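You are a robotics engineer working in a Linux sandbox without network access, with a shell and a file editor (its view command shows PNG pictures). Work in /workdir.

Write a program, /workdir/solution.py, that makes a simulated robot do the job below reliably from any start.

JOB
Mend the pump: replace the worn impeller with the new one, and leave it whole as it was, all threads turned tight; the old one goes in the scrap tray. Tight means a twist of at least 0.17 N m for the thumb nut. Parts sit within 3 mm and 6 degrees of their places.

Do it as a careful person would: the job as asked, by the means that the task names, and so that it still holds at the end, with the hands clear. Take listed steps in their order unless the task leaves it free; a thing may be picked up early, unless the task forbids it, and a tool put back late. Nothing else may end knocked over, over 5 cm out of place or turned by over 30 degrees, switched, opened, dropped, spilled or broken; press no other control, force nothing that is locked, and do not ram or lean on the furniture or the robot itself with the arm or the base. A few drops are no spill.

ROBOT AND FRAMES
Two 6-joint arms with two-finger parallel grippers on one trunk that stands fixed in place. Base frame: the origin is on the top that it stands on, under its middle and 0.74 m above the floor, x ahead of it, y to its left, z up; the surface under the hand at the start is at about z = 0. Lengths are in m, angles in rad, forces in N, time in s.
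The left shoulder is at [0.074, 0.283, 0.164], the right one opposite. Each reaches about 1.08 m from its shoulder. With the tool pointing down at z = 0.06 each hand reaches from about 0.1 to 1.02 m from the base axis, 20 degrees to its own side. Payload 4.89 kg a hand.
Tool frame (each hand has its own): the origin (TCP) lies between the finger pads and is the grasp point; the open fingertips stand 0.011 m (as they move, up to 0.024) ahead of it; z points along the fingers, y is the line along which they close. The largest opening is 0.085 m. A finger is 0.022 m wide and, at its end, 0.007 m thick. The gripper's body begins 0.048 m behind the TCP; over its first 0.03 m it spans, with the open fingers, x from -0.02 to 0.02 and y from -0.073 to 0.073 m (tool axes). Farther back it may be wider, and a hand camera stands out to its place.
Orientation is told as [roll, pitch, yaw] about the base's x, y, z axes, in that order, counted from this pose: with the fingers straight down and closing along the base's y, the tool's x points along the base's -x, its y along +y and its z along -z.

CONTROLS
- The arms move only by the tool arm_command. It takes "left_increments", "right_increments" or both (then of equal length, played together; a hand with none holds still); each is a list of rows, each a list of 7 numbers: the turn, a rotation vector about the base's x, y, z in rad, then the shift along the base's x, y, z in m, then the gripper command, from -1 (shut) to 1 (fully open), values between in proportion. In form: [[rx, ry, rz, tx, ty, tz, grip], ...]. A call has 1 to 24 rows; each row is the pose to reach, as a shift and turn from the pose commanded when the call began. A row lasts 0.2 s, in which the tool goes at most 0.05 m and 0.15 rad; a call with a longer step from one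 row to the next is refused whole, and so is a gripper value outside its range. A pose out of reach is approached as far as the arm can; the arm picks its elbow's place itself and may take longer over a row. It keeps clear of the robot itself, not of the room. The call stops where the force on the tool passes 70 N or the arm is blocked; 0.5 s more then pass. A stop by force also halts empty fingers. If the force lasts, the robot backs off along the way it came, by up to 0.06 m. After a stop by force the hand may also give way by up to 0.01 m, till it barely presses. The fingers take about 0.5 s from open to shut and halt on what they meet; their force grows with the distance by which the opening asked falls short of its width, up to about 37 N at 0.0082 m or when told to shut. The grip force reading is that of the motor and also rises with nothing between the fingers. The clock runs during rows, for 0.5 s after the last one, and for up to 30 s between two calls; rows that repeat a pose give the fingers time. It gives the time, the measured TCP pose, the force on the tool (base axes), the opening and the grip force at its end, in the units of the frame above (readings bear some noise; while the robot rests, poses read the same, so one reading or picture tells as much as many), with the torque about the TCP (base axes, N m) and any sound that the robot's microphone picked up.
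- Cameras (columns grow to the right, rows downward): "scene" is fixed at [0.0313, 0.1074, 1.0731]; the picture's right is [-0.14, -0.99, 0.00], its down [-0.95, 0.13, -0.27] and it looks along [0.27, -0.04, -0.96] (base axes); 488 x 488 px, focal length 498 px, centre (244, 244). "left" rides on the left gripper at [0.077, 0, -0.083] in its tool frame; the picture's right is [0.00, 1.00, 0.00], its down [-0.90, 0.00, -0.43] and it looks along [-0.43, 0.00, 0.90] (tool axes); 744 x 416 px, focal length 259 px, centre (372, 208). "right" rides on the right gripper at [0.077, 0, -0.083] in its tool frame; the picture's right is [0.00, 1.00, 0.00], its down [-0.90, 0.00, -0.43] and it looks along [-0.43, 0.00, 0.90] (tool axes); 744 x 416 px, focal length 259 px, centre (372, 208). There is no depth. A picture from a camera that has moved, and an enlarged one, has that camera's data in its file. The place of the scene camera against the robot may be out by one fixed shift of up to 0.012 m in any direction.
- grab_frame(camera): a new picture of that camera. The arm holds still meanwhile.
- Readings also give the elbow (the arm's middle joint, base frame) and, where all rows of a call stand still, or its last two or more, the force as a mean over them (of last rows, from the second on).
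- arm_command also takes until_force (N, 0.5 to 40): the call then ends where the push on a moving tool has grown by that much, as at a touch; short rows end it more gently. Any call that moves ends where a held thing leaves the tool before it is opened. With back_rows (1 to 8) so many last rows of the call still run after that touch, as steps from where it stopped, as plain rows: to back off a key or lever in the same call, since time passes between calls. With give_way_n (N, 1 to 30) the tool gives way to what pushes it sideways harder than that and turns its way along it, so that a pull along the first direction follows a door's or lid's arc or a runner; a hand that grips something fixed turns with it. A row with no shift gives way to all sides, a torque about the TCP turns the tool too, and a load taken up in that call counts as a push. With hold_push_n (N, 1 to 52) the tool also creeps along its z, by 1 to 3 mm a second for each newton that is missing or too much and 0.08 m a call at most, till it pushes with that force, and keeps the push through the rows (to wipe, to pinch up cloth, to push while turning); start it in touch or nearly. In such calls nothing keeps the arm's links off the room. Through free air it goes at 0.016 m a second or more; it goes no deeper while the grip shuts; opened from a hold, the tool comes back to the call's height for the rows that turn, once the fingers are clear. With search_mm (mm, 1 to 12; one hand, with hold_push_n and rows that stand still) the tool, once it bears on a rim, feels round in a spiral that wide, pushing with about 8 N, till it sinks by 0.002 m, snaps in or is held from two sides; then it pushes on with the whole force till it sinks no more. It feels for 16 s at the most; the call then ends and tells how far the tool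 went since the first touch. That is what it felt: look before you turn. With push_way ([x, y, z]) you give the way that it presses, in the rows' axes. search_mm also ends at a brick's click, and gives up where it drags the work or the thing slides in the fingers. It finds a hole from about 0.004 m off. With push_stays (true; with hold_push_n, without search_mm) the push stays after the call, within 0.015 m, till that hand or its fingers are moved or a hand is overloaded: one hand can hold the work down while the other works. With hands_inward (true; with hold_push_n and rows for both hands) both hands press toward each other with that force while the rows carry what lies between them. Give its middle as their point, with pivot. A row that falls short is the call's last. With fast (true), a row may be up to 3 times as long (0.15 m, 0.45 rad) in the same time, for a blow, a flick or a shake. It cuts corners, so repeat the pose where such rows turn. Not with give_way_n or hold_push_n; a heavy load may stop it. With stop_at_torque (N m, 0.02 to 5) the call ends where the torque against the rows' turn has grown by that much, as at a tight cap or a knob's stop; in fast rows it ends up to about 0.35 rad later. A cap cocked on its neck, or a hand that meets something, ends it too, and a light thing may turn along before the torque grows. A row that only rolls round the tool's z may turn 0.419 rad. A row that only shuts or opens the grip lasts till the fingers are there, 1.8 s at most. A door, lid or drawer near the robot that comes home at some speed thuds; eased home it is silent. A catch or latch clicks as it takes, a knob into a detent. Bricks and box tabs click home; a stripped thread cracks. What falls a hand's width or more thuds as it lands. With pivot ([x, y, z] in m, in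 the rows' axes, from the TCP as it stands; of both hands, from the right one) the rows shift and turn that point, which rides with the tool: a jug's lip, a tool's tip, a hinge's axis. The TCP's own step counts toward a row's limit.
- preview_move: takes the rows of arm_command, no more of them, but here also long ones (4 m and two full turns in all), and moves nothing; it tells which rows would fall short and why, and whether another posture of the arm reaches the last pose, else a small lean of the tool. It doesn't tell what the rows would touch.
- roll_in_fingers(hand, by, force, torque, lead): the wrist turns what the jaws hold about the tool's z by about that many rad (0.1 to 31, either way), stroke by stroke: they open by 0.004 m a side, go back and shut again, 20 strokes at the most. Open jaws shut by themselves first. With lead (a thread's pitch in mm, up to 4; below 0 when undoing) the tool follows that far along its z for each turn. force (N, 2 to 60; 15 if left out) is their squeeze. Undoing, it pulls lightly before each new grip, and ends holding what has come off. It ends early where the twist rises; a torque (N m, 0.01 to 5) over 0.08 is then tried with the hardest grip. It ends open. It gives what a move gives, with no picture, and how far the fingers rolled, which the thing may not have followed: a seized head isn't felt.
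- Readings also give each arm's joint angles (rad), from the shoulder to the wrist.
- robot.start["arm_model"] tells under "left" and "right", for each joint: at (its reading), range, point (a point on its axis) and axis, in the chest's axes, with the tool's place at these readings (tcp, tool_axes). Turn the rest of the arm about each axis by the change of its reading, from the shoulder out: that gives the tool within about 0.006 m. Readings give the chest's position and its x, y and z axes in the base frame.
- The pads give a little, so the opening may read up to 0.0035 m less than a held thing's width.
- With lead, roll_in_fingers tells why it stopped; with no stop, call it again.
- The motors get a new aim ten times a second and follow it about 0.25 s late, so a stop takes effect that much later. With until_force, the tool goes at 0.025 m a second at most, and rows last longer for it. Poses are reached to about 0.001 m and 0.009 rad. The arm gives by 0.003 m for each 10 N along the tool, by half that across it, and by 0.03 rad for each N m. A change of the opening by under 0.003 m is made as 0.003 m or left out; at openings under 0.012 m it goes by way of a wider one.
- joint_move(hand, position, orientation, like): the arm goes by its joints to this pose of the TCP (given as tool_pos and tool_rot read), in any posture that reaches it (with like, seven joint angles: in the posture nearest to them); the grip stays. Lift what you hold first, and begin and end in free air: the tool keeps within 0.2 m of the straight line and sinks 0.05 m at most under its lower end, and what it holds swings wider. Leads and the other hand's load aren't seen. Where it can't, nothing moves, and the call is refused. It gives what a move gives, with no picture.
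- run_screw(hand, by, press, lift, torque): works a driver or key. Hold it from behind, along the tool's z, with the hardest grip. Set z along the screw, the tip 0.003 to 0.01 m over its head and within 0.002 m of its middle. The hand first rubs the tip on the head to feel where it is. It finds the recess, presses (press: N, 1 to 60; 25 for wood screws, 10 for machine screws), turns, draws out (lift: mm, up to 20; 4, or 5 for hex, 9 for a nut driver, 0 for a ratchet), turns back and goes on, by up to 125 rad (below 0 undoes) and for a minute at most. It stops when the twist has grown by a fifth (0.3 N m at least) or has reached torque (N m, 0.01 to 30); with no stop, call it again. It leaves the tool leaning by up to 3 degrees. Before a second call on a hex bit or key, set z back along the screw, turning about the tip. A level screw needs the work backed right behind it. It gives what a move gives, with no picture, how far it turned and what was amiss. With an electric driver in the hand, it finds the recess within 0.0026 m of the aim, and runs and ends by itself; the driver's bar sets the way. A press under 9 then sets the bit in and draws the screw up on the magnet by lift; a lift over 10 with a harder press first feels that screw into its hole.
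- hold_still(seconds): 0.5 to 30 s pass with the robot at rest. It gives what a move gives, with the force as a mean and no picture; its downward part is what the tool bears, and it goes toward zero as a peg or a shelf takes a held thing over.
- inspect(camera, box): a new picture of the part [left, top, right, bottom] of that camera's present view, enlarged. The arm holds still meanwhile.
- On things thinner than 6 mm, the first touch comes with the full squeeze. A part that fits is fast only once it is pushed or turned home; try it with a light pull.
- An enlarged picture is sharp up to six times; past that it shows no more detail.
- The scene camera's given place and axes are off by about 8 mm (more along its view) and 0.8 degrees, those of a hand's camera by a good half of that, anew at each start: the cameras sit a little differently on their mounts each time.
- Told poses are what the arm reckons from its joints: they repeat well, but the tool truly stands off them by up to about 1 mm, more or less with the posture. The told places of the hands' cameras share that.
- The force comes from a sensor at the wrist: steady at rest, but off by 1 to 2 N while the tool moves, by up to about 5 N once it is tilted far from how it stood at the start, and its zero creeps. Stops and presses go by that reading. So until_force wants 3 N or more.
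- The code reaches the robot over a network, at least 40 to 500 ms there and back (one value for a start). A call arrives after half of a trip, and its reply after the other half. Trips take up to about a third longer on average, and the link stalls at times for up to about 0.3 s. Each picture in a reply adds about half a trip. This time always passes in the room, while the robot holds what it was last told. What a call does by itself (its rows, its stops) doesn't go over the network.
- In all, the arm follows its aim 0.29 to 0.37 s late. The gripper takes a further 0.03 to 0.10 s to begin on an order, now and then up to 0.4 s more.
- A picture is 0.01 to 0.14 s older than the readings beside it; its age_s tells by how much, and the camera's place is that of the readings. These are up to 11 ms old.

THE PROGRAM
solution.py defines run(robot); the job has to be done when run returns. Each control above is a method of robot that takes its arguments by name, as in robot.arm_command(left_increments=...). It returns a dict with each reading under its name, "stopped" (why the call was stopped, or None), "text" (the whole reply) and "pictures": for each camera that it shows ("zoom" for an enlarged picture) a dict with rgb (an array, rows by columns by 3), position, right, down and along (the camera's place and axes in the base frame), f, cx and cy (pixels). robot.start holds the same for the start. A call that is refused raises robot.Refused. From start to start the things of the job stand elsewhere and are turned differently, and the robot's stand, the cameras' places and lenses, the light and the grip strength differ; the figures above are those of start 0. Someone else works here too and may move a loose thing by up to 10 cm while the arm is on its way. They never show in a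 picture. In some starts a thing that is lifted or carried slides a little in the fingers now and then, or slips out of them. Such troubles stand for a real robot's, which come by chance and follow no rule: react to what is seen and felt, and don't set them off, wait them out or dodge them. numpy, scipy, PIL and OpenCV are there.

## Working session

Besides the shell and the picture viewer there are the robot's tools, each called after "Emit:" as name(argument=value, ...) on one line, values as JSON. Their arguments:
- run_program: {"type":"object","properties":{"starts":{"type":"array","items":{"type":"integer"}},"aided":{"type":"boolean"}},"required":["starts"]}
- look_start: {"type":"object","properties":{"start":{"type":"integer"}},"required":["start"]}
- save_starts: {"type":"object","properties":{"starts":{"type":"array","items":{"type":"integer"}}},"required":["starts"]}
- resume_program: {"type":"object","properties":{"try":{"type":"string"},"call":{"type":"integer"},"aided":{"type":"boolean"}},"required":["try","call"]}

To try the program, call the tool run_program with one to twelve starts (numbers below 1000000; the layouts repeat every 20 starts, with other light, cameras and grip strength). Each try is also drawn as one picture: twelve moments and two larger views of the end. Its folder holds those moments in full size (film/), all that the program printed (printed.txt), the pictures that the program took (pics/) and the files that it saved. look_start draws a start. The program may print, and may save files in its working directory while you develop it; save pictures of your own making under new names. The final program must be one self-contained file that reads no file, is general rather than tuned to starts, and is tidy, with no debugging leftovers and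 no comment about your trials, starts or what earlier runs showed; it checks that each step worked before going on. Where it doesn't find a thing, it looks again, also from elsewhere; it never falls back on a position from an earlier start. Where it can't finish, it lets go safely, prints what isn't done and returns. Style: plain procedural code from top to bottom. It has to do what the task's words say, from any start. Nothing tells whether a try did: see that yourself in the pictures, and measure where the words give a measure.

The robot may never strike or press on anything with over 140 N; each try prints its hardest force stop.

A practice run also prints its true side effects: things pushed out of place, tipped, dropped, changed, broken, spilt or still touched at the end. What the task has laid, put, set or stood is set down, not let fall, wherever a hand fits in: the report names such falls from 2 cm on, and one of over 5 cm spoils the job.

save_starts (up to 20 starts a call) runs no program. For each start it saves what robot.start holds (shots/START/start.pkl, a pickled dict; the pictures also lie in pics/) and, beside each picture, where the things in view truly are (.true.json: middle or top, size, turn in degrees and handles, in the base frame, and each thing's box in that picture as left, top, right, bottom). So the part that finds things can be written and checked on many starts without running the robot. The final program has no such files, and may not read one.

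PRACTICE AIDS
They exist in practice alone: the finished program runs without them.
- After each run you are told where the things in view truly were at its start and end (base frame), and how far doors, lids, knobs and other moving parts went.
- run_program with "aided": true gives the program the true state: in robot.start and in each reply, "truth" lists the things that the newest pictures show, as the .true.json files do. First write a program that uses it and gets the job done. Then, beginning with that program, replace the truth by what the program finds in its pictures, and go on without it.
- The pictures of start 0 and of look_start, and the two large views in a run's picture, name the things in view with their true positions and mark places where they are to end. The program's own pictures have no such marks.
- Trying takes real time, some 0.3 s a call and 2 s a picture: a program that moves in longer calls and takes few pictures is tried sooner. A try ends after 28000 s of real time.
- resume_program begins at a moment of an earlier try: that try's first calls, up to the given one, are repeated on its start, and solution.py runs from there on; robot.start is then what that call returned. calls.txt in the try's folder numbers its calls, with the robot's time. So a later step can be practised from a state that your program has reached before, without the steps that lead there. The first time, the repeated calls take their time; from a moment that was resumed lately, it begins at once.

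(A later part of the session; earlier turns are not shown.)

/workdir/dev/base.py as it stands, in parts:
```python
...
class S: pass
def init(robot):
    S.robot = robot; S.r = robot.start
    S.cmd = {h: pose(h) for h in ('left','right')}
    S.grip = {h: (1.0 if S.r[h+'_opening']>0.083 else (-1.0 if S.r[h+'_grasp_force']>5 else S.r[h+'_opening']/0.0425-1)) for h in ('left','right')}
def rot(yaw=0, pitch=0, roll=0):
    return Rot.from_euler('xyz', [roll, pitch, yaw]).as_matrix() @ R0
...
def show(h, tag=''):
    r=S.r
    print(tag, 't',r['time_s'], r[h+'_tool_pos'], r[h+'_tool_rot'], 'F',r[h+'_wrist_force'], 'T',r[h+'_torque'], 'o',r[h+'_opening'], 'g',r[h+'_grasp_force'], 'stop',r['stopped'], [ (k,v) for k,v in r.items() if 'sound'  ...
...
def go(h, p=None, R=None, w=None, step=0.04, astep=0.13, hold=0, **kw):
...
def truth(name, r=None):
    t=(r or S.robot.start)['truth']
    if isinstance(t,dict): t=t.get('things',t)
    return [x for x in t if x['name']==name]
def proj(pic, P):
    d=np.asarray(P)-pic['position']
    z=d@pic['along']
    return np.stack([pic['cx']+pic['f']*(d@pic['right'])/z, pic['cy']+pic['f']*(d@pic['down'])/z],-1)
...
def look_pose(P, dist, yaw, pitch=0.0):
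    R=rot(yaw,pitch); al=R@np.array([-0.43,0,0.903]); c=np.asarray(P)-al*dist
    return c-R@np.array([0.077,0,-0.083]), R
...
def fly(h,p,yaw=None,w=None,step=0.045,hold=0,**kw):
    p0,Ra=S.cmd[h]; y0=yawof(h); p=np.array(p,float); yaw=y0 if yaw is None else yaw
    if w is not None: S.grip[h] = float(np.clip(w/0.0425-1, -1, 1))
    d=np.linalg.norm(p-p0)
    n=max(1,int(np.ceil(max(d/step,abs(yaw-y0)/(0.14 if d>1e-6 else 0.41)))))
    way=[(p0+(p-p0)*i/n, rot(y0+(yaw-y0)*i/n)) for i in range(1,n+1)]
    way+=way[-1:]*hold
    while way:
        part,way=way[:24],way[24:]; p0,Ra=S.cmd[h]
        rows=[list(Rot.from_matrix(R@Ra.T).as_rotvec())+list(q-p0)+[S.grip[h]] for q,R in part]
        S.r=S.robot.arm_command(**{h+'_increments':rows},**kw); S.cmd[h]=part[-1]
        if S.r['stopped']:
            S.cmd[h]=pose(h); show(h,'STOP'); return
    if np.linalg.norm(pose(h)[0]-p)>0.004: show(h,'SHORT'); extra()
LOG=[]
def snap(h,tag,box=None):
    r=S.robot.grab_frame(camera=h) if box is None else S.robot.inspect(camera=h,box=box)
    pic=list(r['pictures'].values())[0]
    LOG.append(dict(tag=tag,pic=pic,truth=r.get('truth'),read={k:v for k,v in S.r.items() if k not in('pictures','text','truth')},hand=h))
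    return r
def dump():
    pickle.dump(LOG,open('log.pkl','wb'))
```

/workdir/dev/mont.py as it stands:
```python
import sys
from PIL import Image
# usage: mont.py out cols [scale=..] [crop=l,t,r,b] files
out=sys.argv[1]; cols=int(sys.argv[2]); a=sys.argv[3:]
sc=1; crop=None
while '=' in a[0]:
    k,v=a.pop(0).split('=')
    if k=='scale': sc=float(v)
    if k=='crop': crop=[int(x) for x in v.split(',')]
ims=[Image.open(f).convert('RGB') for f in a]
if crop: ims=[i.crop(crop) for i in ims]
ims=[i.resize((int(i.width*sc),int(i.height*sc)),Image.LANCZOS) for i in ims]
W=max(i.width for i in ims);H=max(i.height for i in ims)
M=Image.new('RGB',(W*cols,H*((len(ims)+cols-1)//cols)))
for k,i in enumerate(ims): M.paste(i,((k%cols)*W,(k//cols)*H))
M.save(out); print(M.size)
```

Emit:
run_program(starts=[1,2,3,7,9,11], aided=true)

```text
start 1: the program ran to its end; ended at 76 s after 66 calls; force stops 0; side effects: none; picture: runs/008_start1/film.png
truly, at the start (base frame, m): roof cooler pump middle [0.22, -0.001, 0.083], turned -98.0 degrees; new impeller middle [0.177, 0.205, 0.017], turned -149.0 degrees; pump cover middle [0.214, -0.001, 0.159], turned -98.0 degrees; thumb nut middle [0.219, 0.035, 0.167], turned -98.0 degrees; thumb nut middle [0.209, -0.036, 0.167], turned -98.0 degrees; pump strainer middle [0.214, -0.001, 0.167], turned -98.0 degrees; scrap top [0.334, -0.204, 0.004], turned -121.0 degrees; pump leaflet middle [0.559, 0.003, 0.133], turned -84.0 degrees
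truly, at the end (base frame, m): roof cooler pump middle [0.213, 0.001, 0.083], turned -97.0 degrees; new impeller middle [0.177, 0.205, 0.017], turned -149.0 degrees; pump cover middle [0.206, 0.002, 0.159], turned -97.0 degrees; thumb nut middle [0.21, 0.038, 0.167], turned -97.0 degrees; thumb nut middle [0.202, -0.034, 0.167], turned -97.0 degrees; pump strainer middle [0.213, 0.002, 0.169], turned -96.0 degrees; scrap top [0.334, -0.204, 0.004], turned -121.0 degrees; scrap tray middle [0.334, -0.204, 0.011], turned -121.0 degrees; teapot crown middle [0.1, -0.24, 0.018], turned -84.0 degrees; pump leaflet middle [0.559, 0.003, 0.133], turned -84.0 degrees
 None []
up [0.2138, -0.0011, 0.2213] [-0.1, 0.2, -20.5] None
SHORT t 42.1 [0.2136, -0.0009, 0.2225] [-0.002, 0.0, 0.682] F [-0.4, -0.2, -20.1] T [0.03, -0.02, -0.01] o 0.0291 g 41.8 stop None []
up [0.2136, -0.0009, 0.2225] [-0.4, -0.2, -20.1] None
SHORT t 43.1 [0.2136, -0.001, 0.2247] [-0.002, 0.0, 0.682] F [0.3, -0.1, -20.7] T [0.01, 0.08, 0.0] o 0.0291 g 41.9 stop None []
up [0.2136, -0.001, 0.2247] [0.3, -0.1, -20.7] None
SHORT t 44.1 [0.2134, -0.0008, 0.226] [-0.002, 0.0, 0.682] F [-0.4, -0.3, -20.1] T [0.03, -0.03, -0.02] o 0.0291 g 42.1 stop None []
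up [0.2134, -0.0008, 0.226] [-0.4, -0.3, -20.1] None
[('roof cooler pump', [0.22, -0.001, 0.095]), ('pump strainer', [0.214, 0.0, 0.179])]
SHORT t 46.6 [0.2135, -0.0013, 0.2278] [-0.005, -0.002, 0.683] F [-0.2, 0.2, -0.1] T [-0.03, -0.02, 0.01] o 0.0291 g 41.9 stop None []
   TEXT: heard: pop
dn [0.2137, -0.0013, 0.2222] [-0.3, 1.3, 4.5] None
dn [0.2141, -0.0014, 0.2205] [1.0, 0.8, 3.8] None
dn [0.2146, -0.0012, 0.2201] [0.8, 1.6, 6.7] None
dn [0.2143, -0.0009, 0.2195] [2.3, 2.2, 9.1] None
SHORT t 51.7 [0.2147, -0.001, 0.2194] [0.002, 0.004, 0.682] F [2.1, 2.2, 12.4] T [0.16, 0.32, 0.06] o 0.0291 g 41.6 stop None []
dn [0.2147, -0.001, 0.2194] [2.1, 2.2, 12.4] None
SHORT t 52.7 [0.2147, -0.001, 0.2193] [0.002, 0.002, 0.682] F [2.0, 2.8, 14.8] T [0.17, 0.31, 0.02] o 0.0291 g 42.1 stop None []
dn [0.2147, -0.001, 0.2193] [2.0, 2.8, 14.8] None
SHORT t 53.7 [0.2151, -0.0012, 0.2191] [0.004, 0.0, 0.684] F [2.1, 3.1, 19.4] T [0.31, 0.34, 0.05] o 0.0291 g 42.3 stop None []
dn [0.2151, -0.0012, 0.2191] [2.1, 3.1, 19.4] None
SHORT t 54.7 [0.2156, -0.0013, 0.2187] [0.004, 0.0, 0.684] F [2.5, 3.3, 21.3] T [0.35, 0.33, 0.07] o 0.0291 g 41.7 stop None []
dn [0.2156, -0.0013, 0.2187] [2.5, 3.3, 21.3] None
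SHORT t 55.7 [0.2159, -0.0015, 0.2183] [0.004, -0.002, 0.686] F [4.0, 4.3, 24.7] T [0.39, 0.33, 0.08] o 0.0291 g 42.2 stop None []
dn [0.2159, -0.0015, 0.2183] [4.0, 4.3, 24.7] None
SHORT t 56.7 [0.2163, -0.0016, 0.2178] [0.003, -0.003, 0.686] F [4.6, 4.6, 26.4] T [0.4, 0.32, 0.09] o 0.0291 g 41.6 stop None []
dn [0.2163, -0.0016, 0.2178] [4.6, 4.6, 26.4] None
SHORT t 57.8 [0.217, -0.0012, 0.2171] [0.005, -0.004, 0.688] F [5.1, 5.1, 29.1] T [0.45, 0.42, 0.14] o 0.0291 g 41.9 stop None []
dn [0.217, -0.0012, 0.2171] [5.1, 5.1, 29.1] None
SHORT t 58.8 [0.2171, -0.0013, 0.2169] [0.005, -0.005, 0.688] F [6.1, 5.9, 31.9] T [0.49, 0.35, 0.11] o 0.0294 g 41.4 stop None []
dn [0.2171, -0.0013, 0.2169] [6.1, 5.9, 31.9] None

start 2: the program ran to its end; ended at 74 s after 66 calls; force stops 0; side effects: none; picture: runs/008_start2/film.png
truly, at the start (base frame, m): roof cooler pump middle [0.148, 0.085, 0.083], turned -124.0 degrees; new impeller middle [0.268, 0.343, 0.021], turned 88.0 degrees; pump cover middle [0.142, 0.089, 0.159], turned -124.0 degrees; thumb nut middle [0.163, 0.119, 0.167], turned -124.0 degrees; thumb nut middle [0.122, 0.059, 0.167], turned -124.0 degrees; pump strainer middle [0.142, 0.089, 0.167], turned -124.0 degrees; scrap top [0.348, -0.221, 0.004], turned -89.0 degrees; pump leaflet middle [0.559, 0.145, 0.133], turned -85.0 degrees; scrap tray middle [0.348, -0.221, 0.011], turned -89.0 degrees
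truly, at the end (base frame, m): roof cooler pump middle [0.147, 0.085, 0.083], turned -124.0 degrees; new impeller middle [0.268, 0.343, 0.021], turned 88.0 degrees; pump cover middle [0.141, 0.089, 0.159], turned -124.0 degrees; thumb nut middle [0.162, 0.118, 0.167], turned -124.0 degrees; thumb nut middle [0.121, 0.059, 0.167], turned -124.0 degrees; pump strainer middle [0.141, 0.089, 0.167], turned -124.0 degrees; scrap top [0.348, -0.221, 0.004], turned -89.0 degrees; scrap tray middle [0.348, -0.221, 0.011], turned -89.0 degrees; teapot crown middle [0.1, -0.24, 0.018], turned -84.0 degrees
, 0.089, 0.2203] [0.0, -0.004, 0.674] F [-0.2, 0.3, -19.6] T [-0.03, -0.03, -0.01] o 0.029 g 48.0 stop None []
up [0.1424, 0.089, 0.2203] [-0.2, 0.3, -19.6] None
SHORT t 39.5 [0.1421, 0.0891, 0.2216] [0.002, -0.004, 0.674] F [-0.2, 0.0, -19.2] T [0.01, -0.03, -0.02] o 0.029 g 47.8 stop None []
up [0.1421, 0.0891, 0.2216] [-0.2, 0.0, -19.2] None
SHORT t 40.5 [0.1421, 0.0894, 0.2226] [0.002, -0.004, 0.674] F [-0.1, 0.1, -19.5] T [0.0, -0.02, -0.01] o 0.029 g 47.8 stop None []
up [0.1421, 0.0894, 0.2226] [-0.1, 0.1, -19.5] None
SHORT t 41.5 [0.1417, 0.0898, 0.2246] [0.002, -0.004, 0.674] F [-0.2, -0.2, -19.4] T [0.05, -0.05, -0.01] o 0.029 g 47.4 stop None []
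up [0.1417, 0.0898, 0.2246] [-0.2, -0.2, -19.4] None
SHORT t 42.4 [0.142, 0.0889, 0.2259] [0.002, -0.004, 0.674] F [0.0, 0.2, -19.3] T [-0.02, -0.01, 0.0] o 0.029 g 48.0 stop None []
up [0.142, 0.0889, 0.2259] [0.0, 0.2, -19.3] None
[('roof cooler pump', [0.147, 0.085, 0.094]), ('pump strainer', [0.142, 0.089, 0.178])]
dn [0.1418, 0.0895, 0.2199] [-0.3, 0.1, -18.9] None
dn [0.1417, 0.0897, 0.2193] [-0.3, 0.3, -18.8] None
dn [0.1423, 0.0891, 0.2175] [0.0, 0.2, -18.8] None
dn [0.1422, 0.0893, 0.2157] [-0.2, 0.2, -18.3] None
dn [0.1421, 0.0895, 0.2151] [-0.5, 0.0, -16.6] None
dn [0.142, 0.0894, 0.2151] [-1.0, -1.0, -12.8] None
dn [0.1417, 0.089, 0.215] [-1.8, -1.2, -6.5] None
SHORT t 52.5 [0.142, 0.089, 0.215] [0.0, 0.0, 0.674] F [-3.4, -0.6, -2.9] T [0.11, -0.01, 0.02] o 0.029 g 47.8 stop None []
dn [0.142, 0.089, 0.215] [-3.4, -0.6, -2.9] None
SHORT t 53.5 [0.1415, 0.0888, 0.2145] [0.0, -0.001, 0.674] F [-3.2, -0.3, -1.4] T [0.11, -0.01, 0.03] o 0.029 g 47.8 stop None []
dn [0.1415, 0.0888, 0.2145] [-3.2, -0.3, -1.4] None
SHORT t 54.4 [0.1417, 0.0888, 0.2145] [0.002, -0.001, 0.674] F [-5.3, 0.9, 4.9] T [0.19, 0.01, 0.04] o 0.029 g 47.3 stop None []
dn [0.1417, 0.0888, 0.2145] [-5.3, 0.9, 4.9] None
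SHORT t 55.4 [0.1415, 0.0887, 0.2144] [0.0, -0.001, 0.674] F [-3.7, 1.8, 6.9] T [0.23, 0.02, 0.04] o 0.029 g 48.0 stop None []
dn [0.1415, 0.0887, 0.2144] [-3.7, 1.8, 6.9] None
SHORT t 56.3 [0.1416, 0.0887, 0.2144] [0.002, -0.001, 0.674] F [-6.8, 2.9, 13.0] T [0.23, 0.04, 0.05] o 0.029 g 47.8 stop None []
dn [0.1416, 0.0887, 0.2144] [-6.8, 2.9, 13.0] None
SHORT t 71.0 [0.142, 0.089, 0.3243] [-0.004, 0.001, -2.463] F [-0.1, 0.4, 0.2] T [-0.05, -0.02, 0.0] o 0.0396 g 0.1 stop None []
SHORT t 73.5 [0.3479, -0.2207, 0.324] [-0.002, -0.003, -2.494] F [-0.1, 0.1, 0.3] T [-0.02, -0.02, 0.0] o 0.0396 g 0.0 stop None []

start 3: the program ran to its end; ended at 78 s after 66 calls; force stops 0; side effects: none; picture: runs/008_start3/film.png
truly, at the start (base frame, m): roof cooler pump middle [0.578, -0.114, 0.083], turned 170.0 degrees; new impeller middle [0.567, -0.377, 0.021], turned -67.0 degrees; pump cover middle [0.579, -0.107, 0.159], turned 170.0 degrees; thumb nut middle [0.614, -0.113, 0.167], turned 170.0 degrees; thumb nut middle [0.543, -0.101, 0.167], turned 170.0 degrees; pump strainer middle [0.579, -0.107, 0.167], turned 170.0 degrees; scrap top [0.513, 0.175, 0.004], turned 110.0 degrees; scrap tray middle [0.513, 0.175, 0.011], turned 110.0 degrees; pump leaflet middle [0.305, -0.125, 0.133], turned 92.0 degrees; teapot crown middle [0.75, 0.19, 0.018], turned 96.0 degrees
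truly, at the end (base frame, m): roof cooler pump middle [0.578, -0.113, 0.083], turned 170.0 degrees; new impeller middle [0.567, -0.377, 0.021], turned -67.0 degrees; pump cover middle [0.579, -0.107, 0.159], turned 170.0 degrees; thumb nut middle [0.615, -0.113, 0.167], turned 170.0 degrees; thumb nut middle [0.544, -0.101, 0.167], turned 170.0 degrees; pump strainer middle [0.579, -0.107, 0.167], turned 170.0 degrees; scrap top [0.513, 0.175, 0.004], turned 110.0 degrees; scrap tray middle [0.513, 0.175, 0.011], turned 110.0 degrees; teapot crown middle [0.75, 0.19, 0.018], turned 96.0 degrees; pump leaflet middle [0.305, -0.125, 0.133], turned 92.0 degrees
066, 0.2171] [0.0, 0.5, -19.8] None
SHORT t 39.1 [0.5793, -0.1067, 0.218] [0.003, 0.0, 1.922] F [0.3, 0.3, -20.0] T [-0.02, 0.04, 0.0] o 0.0301 g 67.9 stop None []
up [0.5793, -0.1067, 0.218] [0.3, 0.3, -20.0] None
SHORT t 40.2 [0.579, -0.1069, 0.2201] [0.003, 0.0, 1.922] F [0.0, -0.1, -19.7] T [0.05, 0.0, -0.02] o 0.0301 g 67.8 stop None []
up [0.579, -0.1069, 0.2201] [0.0, -0.1, -19.7] None
SHORT t 41.2 [0.5791, -0.1068, 0.2213] [0.003, 0.0, 1.922] F [-0.2, 0.3, -19.8] T [-0.03, -0.02, -0.02] o 0.0301 g 67.4 stop None []
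up [0.5791, -0.1068, 0.2213] [-0.2, 0.3, -19.8] None
SHORT t 42.3 [0.5791, -0.1068, 0.2228] [0.003, 0.0, 1.922] F [-0.2, 0.1, -20.2] T [0.01, -0.03, -0.02] o 0.0301 g 67.9 stop None []
up [0.5791, -0.1068, 0.2228] [-0.2, 0.1, -20.2] None
SHORT t 43.4 [0.5791, -0.1066, 0.2248] [0.003, 0.0, 1.922] F [-0.1, 0.5, -20.3] T [-0.06, -0.01, -0.01] o 0.0301 g 67.2 stop None []
up [0.5791, -0.1066, 0.2248] [-0.1, 0.5, -20.3] None
SHORT t 44.4 [0.579, -0.1066, 0.2257] [0.003, 0.0, 1.922] F [0.4, 0.5, -20.4] T [-0.05, 0.06, -0.01] o 0.0301 g 67.9 stop None []
up [0.579, -0.1066, 0.2257] [0.4, 0.5, -20.4] None
[('roof cooler pump', [0.578, -0.113, 0.095]), ('pump strainer', [0.579, -0.107, 0.179])]
dn [0.579, -0.1066, 0.2198] [-0.2, -0.7, -19.5] None
dn [0.5789, -0.1067, 0.2185] [0.0, -0.4, -19.7] None
dn [0.5791, -0.1066, 0.2175] [-0.3, -0.3, -19.8] None
dn [0.5789, -0.1066, 0.2151] [0.2, 0.2, -19.6] None
dn [0.5789, -0.1066, 0.2142] [0.2, 0.1, -18.3] None
dn [0.579, -0.1065, 0.2142] [0.5, 0.3, -16.1] None
dn [0.5792, -0.1065, 0.2142] [0.4, 1.8, -10.1] None
SHORT t 55.6 [0.5792, -0.1068, 0.2142] [0.002, -0.002, 1.922] F [-0.1, 2.8, -6.8] T [0.0, 0.18, -0.02] o 0.0301 g 67.7 stop None []
dn [0.5792, -0.1068, 0.2142] [-0.1, 2.8, -6.8] None
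SHORT t 56.6 [0.5792, -0.1065, 0.2141] [0.003, 0.0, 1.922] F [-0.2, 1.9, -0.9] T [-0.04, 0.17, -0.02] o 0.0301 g 68.0 stop None []
dn [0.5792, -0.1065, 0.2141] [-0.2, 1.9, -0.9] None
SHORT t 57.7 [0.5792, -0.1065, 0.2141] [0.002, 0.0, 1.922] F [-0.3, 3.9, 2.3] T [-0.05, 0.2, -0.02] o 0.0301 g 67.5 stop None []
dn [0.5792, -0.1065, 0.2141] [-0.3, 3.9, 2.3] None
SHORT t 58.7 [0.5792, -0.1065, 0.2141] [0.002, 0.0, 1.922] F [-1.0, 3.3, 6.8] T [-0.02, 0.27, -0.02] o 0.0301 g 68.0 stop None []
dn [0.5792, -0.1065, 0.2141] [-1.0, 3.3, 6.8] None
SHORT t 59.8 [0.5792, -0.1065, 0.2141] [0.002, 0.0, 1.922] F [-1.7, 3.4, 9.0] T [-0.05, 0.26, -0.02] o 0.0301 g 68.2 stop None []
dn [0.5792, -0.1065, 0.2141] [-1.7, 3.4, 9.0] None

start 7: the program ran to its end; ended at 94 s after 66 calls; force stops 0; side effects: none; picture: runs/008_start7/film.png
truly, at the start (base frame, m): roof cooler pump middle [0.19, 0.012, 0.083], turned -151.0 degrees; new impeller middle [0.195, 0.192, 0.018], turned -96.0 degrees; pump cover middle [0.187, 0.017, 0.159], turned -151.0 degrees; thumb nut middle [0.219, 0.035, 0.167], turned -151.0 degrees; thumb nut middle [0.156, 0.0, 0.167], turned -151.0 degrees; pump strainer middle [0.187, 0.017, 0.167], turned -151.0 degrees; scrap top [0.291, -0.216, 0.004], turned -77.0 degrees; pump leaflet middle [0.576, 0.099, 0.133], turned -88.0 degrees
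truly, at the end (base frame, m): roof cooler pump middle [0.189, 0.012, 0.083], turned -150.0 degrees; new impeller middle [0.195, 0.192, 0.018], turned -96.0 degrees; pump cover middle [0.185, 0.017, 0.159], turned -150.0 degrees; thumb nut middle [0.217, 0.035, 0.167], turned -150.0 degrees; thumb nut middle [0.154, -0.001, 0.167], turned -150.0 degrees; pump strainer middle [0.185, 0.017, 0.167], turned -154.0 degrees; scrap top [0.291, -0.216, 0.004], turned -77.0 degrees; scrap tray middle [0.291, -0.216, 0.011], turned -77.0 degrees; teapot crown middle [0.1, -0.24, 0.018], turned -84.0 degrees
[0.004, 0.0, 0.655] F [0.6, 0.8, -20.3] T [-0.11, 0.09, -0.01] o 0.0295 g 53.0 stop None []
up [0.1868, 0.017, 0.219] [0.6, 0.8, -20.3] None
SHORT t 48.7 [0.1867, 0.0173, 0.2199] [0.004, 0.0, 0.655] F [0.3, 0.7, -20.7] T [-0.1, 0.06, -0.02] o 0.0295 g 53.1 stop None []
up [0.1867, 0.0173, 0.2199] [0.3, 0.7, -20.7] None
SHORT t 50.0 [0.1872, 0.0173, 0.2222] [0.004, 0.0, 0.655] F [0.1, -0.1, -19.9] T [0.02, 0.03, -0.01] o 0.0295 g 52.8 stop None []
up [0.1872, 0.0173, 0.2222] [0.1, -0.1, -19.9] None
SHORT t 51.2 [0.187, 0.0173, 0.2234] [0.004, 0.0, 0.655] F [0.7, -0.1, -20.3] T [0.01, 0.12, -0.02] o 0.0295 g 53.0 stop None []
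up [0.187, 0.0173, 0.2234] [0.7, -0.1, -20.3] None
SHORT t 52.5 [0.1867, 0.017, 0.225] [0.004, 0.0, 0.655] F [0.2, -0.1, -19.9] T [0.02, 0.05, -0.01] o 0.0295 g 52.5 stop None []
up [0.1867, 0.017, 0.225] [0.2, -0.1, -19.9] None
SHORT t 53.8 [0.1867, 0.0171, 0.2267] [0.004, 0.0, 0.655] F [0.4, 0.2, -20.0] T [-0.04, 0.09, -0.01] o 0.0295 g 52.9 stop None []
up [0.1867, 0.0171, 0.2267] [0.4, 0.2, -20.0] None
[('roof cooler pump', [0.19, 0.012, 0.095]), ('pump strainer', [0.187, 0.017, 0.179])]
dn [0.1874, 0.0164, 0.2206] [0.9, -0.5, -0.4] None
dn [0.1871, 0.0166, 0.2193] [0.2, -0.3, -0.5] None
dn [0.1871, 0.0166, 0.2175] [-0.8, 0.3, -0.9] None
dn [0.187, 0.0169, 0.2165] [-1.0, 0.5, 0.8] None
dn [0.1867, 0.017, 0.216] [-1.7, 0.9, 4.6] None
dn [0.1867, 0.0171, 0.216] [-3.8, 1.1, 7.5] None
SHORT t 66.4 [0.1867, 0.0171, 0.2159] [0.0, 0.0, 0.655] F [-5.1, 2.3, 10.4] T [0.16, 0.0, 0.02] o 0.0295 g 53.2 stop None []
dn [0.1867, 0.0171, 0.2159] [-5.1, 2.3, 10.4] None
SHORT t 67.7 [0.1866, 0.0171, 0.2158] [-0.002, 0.0, 0.655] F [-5.3, 2.7, 12.8] T [0.19, 0.05, 0.01] o 0.0295 g 53.2 stop None []
dn [0.1866, 0.0171, 0.2158] [-5.3, 2.7, 12.8] None
SHORT t 69.0 [0.1866, 0.0169, 0.2157] [0.0, 0.0, 0.655] F [-5.8, 3.6, 18.1] T [0.23, 0.09, 0.02] o 0.0295 g 52.8 stop None []
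dn [0.1866, 0.0169, 0.2157] [-5.8, 3.6, 18.1] None
SHORT t 70.2 [0.1867, 0.0168, 0.2156] [0.0, 0.0, 0.653] F [-5.7, 3.7, 20.2] T [0.3, 0.14, 0.02] o 0.0295 g 52.3 stop None []
dn [0.1867, 0.0168, 0.2156] [-5.7, 3.7, 20.2] None
SHORT t 71.5 [0.1867, 0.0164, 0.2154] [0.004, 0.002, 0.654] F [-5.8, 4.4, 23.0] T [0.29, 0.21, 0.01] o 0.0295 g 52.3 stop None []
dn [0.1867, 0.0164, 0.2154] [-5.8, 4.4, 23.0] None
SHORT t 72.7 [0.1867, 0.0165, 0.2152] [-0.002, 0.002, 0.654] F [-3.9, 2.5, 27.1] T [0.26, 0.24, 0.01] o 0.0295 g 53.2 stop None []
dn [0.1867, 0.0165, 0.2152] [-3.9, 2.5, 27.1] None

start 9: the program ran to its end; ended at 72 s after 66 calls; force stops 0; side effects: none; picture: runs/008_start9/film.png
truly, at the start (base frame, m): roof cooler pump middle [0.654, -0.066, 0.083], turned 140.0 degrees; new impeller middle [0.633, -0.328, 0.021], turned -134.0 degrees; pump cover middle [0.658, -0.061, 0.159], turned 140.0 degrees; thumb nut middle [0.686, -0.085, 0.167], turned 140.0 degrees; thumb nut middle [0.631, -0.038, 0.167], turned 140.0 degrees; pump strainer middle [0.658, -0.061, 0.167], turned 140.0 degrees; scrap top [0.505, 0.17, 0.004], turned 56.0 degrees; pump leaflet middle [0.284, -0.028, 0.133], turned 90.0 degrees; scrap tray middle [0.505, 0.17, 0.011], turned 56.0 degrees; spares board middle [0.548, -0.388, 0.01], turned 85.0 degrees
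truly, at the end (base frame, m): roof cooler pump middle [0.654, -0.066, 0.083], turned 140.0 degrees; new impeller middle [0.633, -0.328, 0.021], turned -134.0 degrees; pump cover middle [0.658, -0.061, 0.159], turned 140.0 degrees; thumb nut middle [0.686, -0.085, 0.167], turned 140.0 degrees; thumb nut middle [0.631, -0.038, 0.167], turned 140.0 degrees; pump strainer middle [0.658, -0.061, 0.167], turned 140.0 degrees; worn impeller middle [0.658, -0.061, 0.149], turned 140.0 degrees; scrap top [0.505, 0.17, 0.004], turned 56.0 degrees; scrap tray middle [0.505, 0.17, 0.011], turned 56.0 degrees; pump leaflet middle [0.284, -0.028, 0.133], turned 90.0 degrees; teapot crown middle [0.75, 0.19, 0.018], turned 95.0 degrees
3, -18.9] None
SHORT t 36.4 [0.6577, -0.0608, 0.2182] [0.002, -0.004, 1.946] F [0.5, 0.0, -19.3] T [0.06, 0.08, 0.0] o 0.0299 g 59.1 stop None []
up [0.6577, -0.0608, 0.2182] [0.5, 0.0, -19.3] None
SHORT t 37.3 [0.6575, -0.0605, 0.2201] [0.002, -0.004, 1.946] F [0.6, 0.0, -19.7] T [0.05, 0.09, 0.0] o 0.0299 g 59.3 stop None []
up [0.6575, -0.0605, 0.2201] [0.6, 0.0, -19.7] None
SHORT t 38.3 [0.6576, -0.0606, 0.2213] [0.002, -0.004, 1.946] F [0.4, -0.2, -19.4] T [0.05, 0.08, 0.02] o 0.0299 g 59.7 stop None []
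up [0.6576, -0.0606, 0.2213] [0.4, -0.2, -19.4] None
SHORT t 39.2 [0.6576, -0.0604, 0.2223] [0.002, -0.004, 1.946] F [0.4, 0.3, -20.2] T [-0.01, 0.07, -0.02] o 0.0299 g 59.7 stop None []
up [0.6576, -0.0604, 0.2223] [0.4, 0.3, -20.2] None
SHORT t 40.2 [0.6577, -0.0604, 0.2249] [0.002, -0.004, 1.946] F [-0.3, -0.4, -20.2] T [0.1, -0.02, 0.0] o 0.0299 g 59.5 stop None []
up [0.6577, -0.0604, 0.2249] [-0.3, -0.4, -20.2] None
SHORT t 41.1 [0.6576, -0.0604, 0.2254] [0.002, -0.004, 1.946] F [0.2, 0.1, -19.5] T [0.02, 0.04, 0.01] o 0.0299 g 59.2 stop None []
up [0.6576, -0.0604, 0.2254] [0.2, 0.1, -19.5] None
[('roof cooler pump', [0.654, -0.066, 0.094]), ('pump strainer', [0.658, -0.061, 0.178])]
dn [0.6579, -0.0607, 0.2198] [0.0, -0.1, -18.8] None
dn [0.6581, -0.0606, 0.2184] [0.4, -0.3, -18.9] None
dn [0.6579, -0.0607, 0.2172] [0.5, -0.4, -19.0] None
dn [0.6581, -0.0604, 0.2157] [0.3, 0.0, -19.2] None
dn [0.6581, -0.0604, 0.2147] [0.0, 0.0, -18.3] None
dn [0.6581, -0.0604, 0.2147] [-0.6, -0.3, -13.4] None
dn [0.6582, -0.0607, 0.2147] [-0.8, 2.5, -8.3] None
SHORT t 51.1 [0.6581, -0.0604, 0.2147] [0.001, -0.002, 1.946] F [-0.7, 0.2, -3.7] T [0.03, 0.05, 0.01] o 0.0299 g 59.8 stop None []
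dn [0.6581, -0.0604, 0.2147] [-0.7, 0.2, -3.7] None
SHORT t 52.0 [0.658, -0.0604, 0.2147] [0.001, -0.002, 1.946] F [-0.6, 0.4, -0.7] T [-0.07, 0.03, 0.01] o 0.0299 g 59.5 stop None []
dn [0.658, -0.0604, 0.2147] [-0.6, 0.4, -0.7] None
SHORT t 53.0 [0.6581, -0.0604, 0.2147] [0.001, -0.004, 1.946] F [-1.1, 2.9, 3.5] T [-0.06, 0.13, 0.0] o 0.0299 g 59.3 stop None []
dn [0.6581, -0.0604, 0.2147] [-1.1, 2.9, 3.5] None
SHORT t 53.9 [0.6581, -0.0604, 0.2147] [0.001, -0.002, 1.946] F [-0.9, 0.1, 6.2] T [-0.03, 0.18, 0.02] o 0.0299 g 59.5 stop None []
dn [0.6581, -0.0604, 0.2147] [-0.9, 0.1, 6.2] None
SHORT t 54.9 [0.6581, -0.0604, 0.2146] [0.001, -0.002, 1.946] F [-2.0, -0.4, 9.8] T [-0.04, 0.14, 0.01] o 0.0299 g 59.6 stop None []
dn [0.6581, -0.0604, 0.2146] [-2.0, -0.4, 9.8] None

start 11: the program ran to its end; ended at 84 s after 66 calls; force stops 0; side effects: none; picture: runs/008_start11/film.png
truly, at the start (base frame, m): roof cooler pump middle [0.18, -0.088, 0.083], turned 83.0 degrees; new impeller middle [-0.104, -0.227, 0.021], turned -150.0 degrees; pump cover middle [0.186, -0.089, 0.159], turned 83.0 degrees; thumb nut middle [0.182, -0.124, 0.167], turned 83.0 degrees; thumb nut middle [0.191, -0.053, 0.167], turned 83.0 degrees; pump strainer middle [0.186, -0.089, 0.167], turned 83.0 degrees; scrap top [0.156, 0.165, 0.004], turned 33.0 degrees; teapot crown middle [0.382, 0.028, 0.018], turned 51.0 degrees
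truly, at the end (base frame, m): roof cooler pump middle [0.181, -0.086, 0.083], turned 82.0 degrees; new impeller middle [-0.104, -0.227, 0.021], turned -150.0 degrees; pump cover middle [0.187, -0.087, 0.159], turned 82.0 degrees; thumb nut middle [0.182, -0.123, 0.167], turned 82.0 degrees; thumb nut middle [0.192, -0.052, 0.167], turned 82.0 degrees; pump strainer middle [0.187, -0.087, 0.167], turned 83.0 degrees; scrap top [0.156, 0.165, 0.004], turned 33.0 degrees; scrap tray middle [0.156, 0.165, 0.011], turned 33.0 degrees; teapot crown middle [0.382, 0.028, 0.018], turned 51.0 degrees; pump leaflet middle [-0.212, 0.079, 0.133], turned 44.0 degrees
6] None
SHORT t 43.7 [0.1858, -0.0892, 0.2217] [0.002, -0.002, 2.419] F [0.1, 0.0, -19.5] T [0.0, -0.01, 0.0] o 0.0299 g 61.0 stop None []
up [0.1858, -0.0892, 0.2217] [0.1, 0.0, -19.5] None
SHORT t 44.8 [0.1857, -0.0892, 0.2231] [0.002, -0.002, 2.419] F [0.1, 0.3, -19.5] T [-0.05, 0.0, -0.01] o 0.0299 g 60.8 stop None []
up [0.1857, -0.0892, 0.2231] [0.1, 0.3, -19.5] None
SHORT t 45.9 [0.1855, -0.0893, 0.2242] [0.002, -0.002, 2.419] F [0.1, 0.2, -20.1] T [-0.01, 0.03, -0.01] o 0.0299 g 60.9 stop None []
up [0.1855, -0.0893, 0.2242] [0.1, 0.2, -20.1] None
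SHORT t 47.0 [0.1862, -0.0887, 0.2265] [0.002, -0.002, 2.419] F [0.2, -0.1, -19.4] T [0.0, 0.02, 0.0] o 0.0299 g 60.9 stop None []
up [0.1862, -0.0887, 0.2265] [0.2, -0.1, -19.4] None
[('roof cooler pump', [0.18, -0.088, 0.095]), ('pump strainer', [0.186, -0.089, 0.179])]
SHORT t 50.0 [0.1867, -0.0888, 0.2284] [0.0, -0.002, 2.419] F [-0.1, 0.4, 0.0] T [-0.07, -0.02, 0.0] o 0.0299 g 60.6 stop None []
   TEXT: heard: pop
dn [0.1861, -0.0898, 0.2209] [0.3, -0.2, -0.3] None
dn [0.1863, -0.0896, 0.2188] [0.1, -0.2, 0.0] None
dn [0.1865, -0.0893, 0.2181] [0.6, 0.9, 1.1] None
dn [0.1869, -0.089, 0.2166] [1.3, 1.9, 1.1] None
dn [0.1871, -0.0887, 0.2164] [1.1, 1.3, 2.4] None
dn [0.1871, -0.0888, 0.2162] [1.4, 2.9, 7.1] None
SHORT t 57.8 [0.187, -0.0888, 0.2156] [0.0, 0.001, 2.419] F [0.7, 3.0, 9.2] T [-0.09, -0.04, 0.01] o 0.0299 g 60.6 stop None []
dn [0.187, -0.0888, 0.2156] [0.7, 3.0, 9.2] None
SHORT t 58.9 [0.1869, -0.0887, 0.2153] [0.0, 0.004, 2.419] F [-0.5, 2.4, 12.8] T [-0.11, -0.12, 0.01] o 0.0299 g 60.7 stop None []
dn [0.1869, -0.0887, 0.2153] [-0.5, 2.4, 12.8] None
SHORT t 60.0 [0.187, -0.0885, 0.2152] [0.002, 0.004, 2.419] F [-0.4, 1.7, 17.9] T [-0.18, 0.01, 0.0] o 0.0299 g 60.7 stop None []
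dn [0.187, -0.0885, 0.2152] [-0.4, 1.7, 17.9] None
SHORT t 61.1 [0.1871, -0.0883, 0.2152] [0.002, 0.002, 2.419] F [-0.9, 1.4, 20.8] T [-0.22, 0.03, 0.01] o 0.0299 g 60.5 stop None []
dn [0.1871, -0.0883, 0.2152] [-0.9, 1.4, 20.8] None
SHORT t 62.3 [0.187, -0.0879, 0.2154] [0.004, 0.001, 2.419] F [-0.9, 0.9, 23.6] T [-0.22, 0.1, 0.0] o 0.0299 g 60.8 stop None []
dn [0.187, -0.0879, 0.2154] [-0.9, 0.9, 23.6] None
SHORT t 63.4 [0.1872, -0.0878, 0.2152] [0.002, 0.0, 2.419] F [-1.4, -0.5, 29.0] T [-0.18, 0.11, 0.0] o 0.0299 g 60.8 stop None []
dn [0.1872, -0.0878, 0.2152] [-1.4, -0.5, 29.0] None
SHORT t 83.0 [0.1586, 0.1399, 0.3199] [0.0, 0.0, 1.145] F [0.4, -0.7, -0.5] T [0.1, 0.05, -0.01] o 0.0403 g 0.2 stop None []
```

```bash
cd /workdir; ls runs
```

```text
002_start0
003_start0
004_start0
005_start0
006_start0
007_start0
008_start1
008_start11
008_start2
008_start3
008_start7
008_start9
```

```bash
cd /workdir; cat > dev/eB.py <<'EOF'
def run(robot):
    init(robot)
    st=np.array(truth('pump strainer')[0]['centre'])
    h='right'; a=1.6
    d=np.array([np.cos(a),np.sin(a),0]); c=np.array([st[0],st[1],0])
    fly(h,c-0.16*d+[0,0,0.33],a)
    go(h,c-0.14*d+[0,0,0.25],rot(a,-1.13)); show(h); print(S.r['right_joint angles'])
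    go(h,c-0.10*d+[0,0,0.13]); show(h); print(S.r['right_joint angles'])
    snap(h,'side'); snap(h,'sidez',[272,60,472,350])
    # look at the right gripper from the left hand
    P=c-0.16*d+[0,0,0.12]
    p,R=look_pose(P,0.26,np.pi,-0.9); 
    fly('left',[0.42,0.0,0.36],0.0); fly('left',[0.42,-0.12,0.36],-0.0)
    fly('left',[0.42,-0.12,0.36],-2.9)
    go('left',[0.40,-0.10,0.25],rot(-3.14,-0.8)); show('left'); snap('left','grip'); snap('left','gripz',[222,80,522,350])
    print(robot.preview_move(right_increments=[[0,0,0,0,0.3,0,1],[0,0,0,-0.2,0.1,0,1]]))
    dump()
EOF
sed -i "s/    if np.linalg.norm(pose(h)\[0\]-p)>0.004: show(h,'SHORT'); extra()/    if np.linalg.norm(pose(h)[0]-p)>0.015: show(h,'SHORT'); extra()/" dev/base.py
cat dev/base.py dev/eB.py > solution.py; grep -h "grip t" runs/008*/printed.txt | cut -c1-150; head -12 runs/008_start2/printed.txt | cut -c1-200
```

```text
grip t 32.1 [0.2134, -0.001, 0.2138] [-0.003, -0.002, 0.682] F [-1.9, 2.4, 0.0] T [-0.09, -0.05, 0.02] o 0.0291 g 41.9 stop None []
grip t 33.8 [0.1862, -0.0886, 0.2143] [0.0, -0.002, 2.419] F [1.0, 1.5, 0.6] T [0.02, -0.07, -0.01] o 0.0299 g 60.4 stop None []
grip t 30.9 [0.1423, 0.0893, 0.2144] [-0.002, -0.004, 0.672] F [1.7, -2.3, 1.1] T [0.0, -0.02, -0.01] o 0.029 g 47.3 stop None []
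grip t 31.8 [0.5788, -0.1069, 0.2141] [0.003, 0.0, 1.922] F [-2.4, -0.7, 0.3] T [-0.03, 0.02, 0.01] o 0.0301 g 67.8 stop None []
grip t 38.6 [0.1872, 0.0171, 0.2144] [0.002, -0.002, 0.655] F [0.7, -1.2, 0.3] T [0.1, 0.06, 0.03] o 0.0295 g 52.5 stop None []
grip t 29.7 [0.6576, -0.0605, 0.2146] [0.002, -0.004, 1.946] F [-0.3, 2.5, 2.0] T [0.01, 0.1, 0.0] o 0.0299 g 59.8 stop None []
grip t 30.9 [0.1423, 0.0893, 0.2144] [-0.002, -0.004, 0.672] F [1.7, -2.3, 1.1] T [0.0, -0.02, -0.01] o 0.029 g 47.3 stop None []
up [0.1424, 0.0893, 0.2144] [0.3, -0.6, -2.2] None
up [0.1424, 0.0893, 0.2144] [0.6, -0.4, -5.6] None
SHORT t 33.8 [0.1424, 0.0893, 0.2145] [0.0, -0.004, 0.672] F [0.8, -1.3, -12.3] T [-0.02, -0.04, 0.0] o 0.029 g 48.1 stop None []
up [0.1424, 0.0893, 0.2145] [0.8, -1.3, -12.3] None
SHORT t 34.8 [0.1423, 0.0893, 0.2145] [-0.002, -0.004, 0.672] F [0.6, -1.1, -15.8] T [-0.03, -0.05, 0.01] o 0.029 g 48.0 stop None []
up [0.1423, 0.0893, 0.2145] [0.6, -1.1, -15.8] None
SHORT t 35.7 [0.1425, 0.0893, 0.2156] [0.002, -0.004, 0.674] F [0.1, -0.1, -19.2] T [0.03, 0.02, 0.0] o 0.029 g 47.9 stop None []
up [0.1425, 0.0893, 0.2156] [0.1, -0.1, -19.2] None
SHORT t 36.7 [0.1425, 0.0895, 0.217] [0.002, -0.004, 0.674] F [0.0, -0.1, -19.4] T [0.03, 0.01, 0.0] o 0.029 g 47.9 stop None []
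up [0.1425, 0.0895, 0.217] [0.0, -0.1, -19.4] None
SHORT t 37.6 [0.1423, 0.0896, 0.2182] [0.002, -0.004, 0.674] F [-0.1, 0.3, -19.4] T [-0.03, -0.02, 0.0] o 0.029 g 47.9 stop None []
```

Emit:
run_program(starts=[0], aided=true)

```text
start 0: the program ran to its end; ended at 21 s after 12 calls; force stops 0; side effects: none; picture: runs/009_start0/film.png
truly, at the start (base frame, m): roof cooler pump middle [0.213, 0.062, 0.083], turned -113.0 degrees; new impeller middle [0.296, 0.264, 0.021], turned -8.0 degrees; pump cover middle [0.207, 0.064, 0.159], turned -113.0 degrees; thumb nut middle [0.221, 0.098, 0.167], turned -113.0 degrees; thumb nut middle [0.194, 0.031, 0.167], turned -113.0 degrees; pump strainer middle [0.207, 0.064, 0.167], turned -113.0 degrees; scrap top [0.257, -0.187, 0.004], turned -104.0 degrees; pump leaflet middle [0.577, 0.187, 0.133], turned -91.0 degrees
truly, at the end (base frame, m): roof cooler pump middle [0.213, 0.062, 0.083], turned -113.0 degrees; new impeller middle [0.296, 0.264, 0.021], turned -8.0 degrees; pump cover middle [0.207, 0.064, 0.159], turned -113.0 degrees; thumb nut middle [0.221, 0.098, 0.167], turned -113.0 degrees; thumb nut middle [0.194, 0.031, 0.167], turned -113.0 degrees; pump strainer middle [0.207, 0.064, 0.167], turned -113.0 degrees; scrap top [0.257, -0.187, 0.004], turned -104.0 degrees; scrap tray middle [0.257, -0.187, 0.011], turned -104.0 degrees; teapot crown middle [0.1, -0.19, 0.018], turned -84.0 degrees; pump leaflet middle [0.577, 0.187, 0.133], turned -91.0 degrees
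 t 6.3 [0.2111, -0.0756, 0.2498] [-0.004, -1.134, 1.599] F [-1.2, 2.0, 0.0] T [-0.12, -0.23, -0.12] o 0.0851 g 0.0 stop None []
[-0.058, -0.918, 0.0, 2.623, 1.531, 0.443, -1.765]
 t 7.8 [0.2103, -0.0615, 0.2065] [0.0, -1.133, 1.597] F [-0.3, 1.5, 0.9] T [-0.2, -0.16, -0.04] o 0.0851 g 0.0 stop None []
[0.033, -0.773, 0.0, 2.766, 2.007, 0.438, -1.553]
 t 19.0 [0.4003, -0.0999, 0.2499] [0.0, -0.799, -3.139] F [1.8, 0.9, 1.2] T [-0.15, 0.03, 0.15] o 0.0851 g 0.1 stop None []
{'stopped': None, 'text': "right hand would fall short: row 1, 2 (row 1: the arm would meet the robot's body; short by 0.298 m and 0.0 rad; no clear posture reaches the last pose from here)", 'right hand would fall short': "row 1, 2 (row 1: the arm would meet the robot's body; short by 0.298 m and 0.0 rad; no clear posture reaches the last pose from here)", 'truth': [{'name': 'roof cooler pump', 'centre': [0.213, 0.062, 0.083], 'size': [0.108, 0.121, 0.166], 'yaw': -113.0, 'tilt': 0, 'foot_top_z': [0.0, 0.166]}, {'name': 'new impeller', 'centre': [0.296, 0.264, 0.021], 'size': [0.044, 0.042, 0.024], 'yaw': -8.0, 'tilt': 0, 'foot_top_z': [0.009, 0.033]}, {'name': 'pump cover', 'centre': [0.207, 0.064, 0.159], 'size': [0.09, 0.056, 0.018], 'yaw': -113.0, 'tilt': 0, 'foot_top_z': [0.15, 0.168]}, {'name': 'thumb nut', 'centre': [0.221, 0.098, 0.167], 'size': [0.023, 0.023, 0.026], 'yaw': -113.0, 'tilt': 0, 'foot_top_z': [0.154, 0.18]}, {'name': 'thumb nut', 'centre': [0.194, 0.031, 0.167], 'size': [0.023, 0.023, 0.026], 'yaw': -113.0, 'tilt': 0, 'foot_top_z': [0.154, 0.18]}, {'name': 'pump strainer', 'centre': [0.207, 0.064, 0.167], 'size': [0.106, 0.106, 0.072], 'yaw': -113.0, 'tilt': 0, 'foot_top_z': [0.131, 0.203]}, {'name': 'scrap', 'top': [0.257, -0.187, 0.004], 'size': [0.144, 0.114], 'yaw': -104.0},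 {'name': 'scrap tray', 'centre': [0.257, -0.187, 0.011], 'size': [0.15, 0.12, 0.022], 'yaw': -104.0, 'tilt': 0, 'foot_top_z': [0.0, 0.022]}, {'name': 'teapot crown', 'centre': [0.1, -0.19, 0.018], 'size': [0.059, 0.059, 0.036], 'yaw': -84.0, 'tilt': 0, 'foot_top_z': [0.0, 0.036]}, {'name': 'pump leaflet', 'centre': [0.577, 0.187, 0.133], 'size': [0.42, 0.193, 0.265], 'yaw': -91.0, 'tilt': 0, 'foot_top_z': [0.0, 0.265]}], 'pictures': {}}
```

```bash
cd /workdir; P=runs/009_start0/pics; python3 dev/mont.py pics/a.png 2 $(ls $P/0[0-9][1-9]*.png $P/0[1-9]0*.png 2>/dev/null| sort)
```

```text
(1488, 832)
```

View /workdir/pics/a.png

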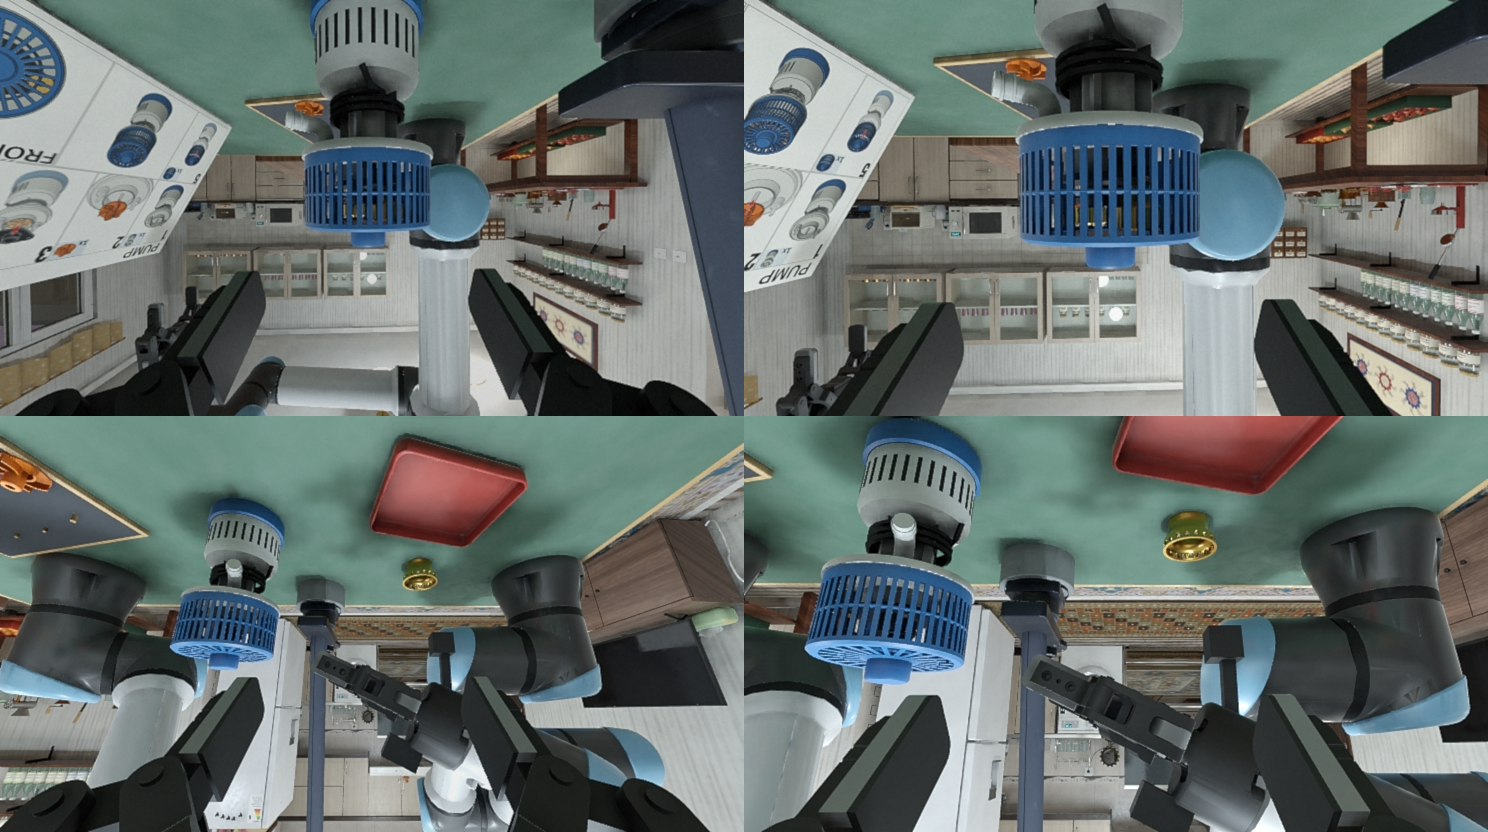

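```bash
cd /workdir; ls runs/009_start0 runs/008_start1; cat > dev/t2.py <<'EOF'
import pickle,numpy as np,cv2
L=pickle.load(open('runs/009_start0/log.pkl','rb'))
def proj(pic, P):
    d=np.asarray(P)-pic['position']; z=d@pic['along']
    return np.stack([pic['cx']+pic['f']*(d@pic['right'])/z, pic['cy']+pic['f']*(d@pic['down'])/z],-1)
import json
from PIL import Image
pics=[L[0]['pic'],L[3]['pic']]
out=[]
for pic,c in zip(pics,[(0.207,0.064),(0.207,0.064)]):
    c=np.array([*c,0.]); v=c-pic['position']; v[2]=0; v/=np.linalg.norm(v); s=np.array([v[1],-v[0],0])
    k=3000; a,z=np.meshgrid(np.arange(-0.08,0.08,1/k),np.arange(0.22,-0.01,-1/k))
    u=proj(pic,c+a[...,None]*s+z[...,None]*np.array([0,0,1.])).astype(np.float32)
    im=cv2.remap(pic['rgb'],u[...,0],u[...,1],cv2.INTER_CUBIC)
    im=(255*(im/255.)**0.6).astype(np.uint8)
    for zz in np.arange(0,0.22,0.02):
        y=int((0.22-zz)*k); cv2.line(im,(0,y),(im.shape[1],y),(255,255,0),1); cv2.putText(im,'%d'%round(zz*1000),(2,y-2),0,0.45,(255,0,0),1)
    for aa in np.arange(-0.06,0.07,0.02):
        x=int((aa+0.08)*k); cv2.line(im,(x,0),(x,im.shape[0]),(255,255,0),1)
    out.append(im)
Image.fromarray(np.hstack(out)).save('pics/a.png')
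EOF
python3 dev/t2.py
```

```text
runs/008_start1:
calls.txt
film
film.png
log.pkl
pics
printed.txt
solution.py

runs/009_start0:
calls.txt
film
film.png
log.pkl
pics
printed.txt
solution.py
```

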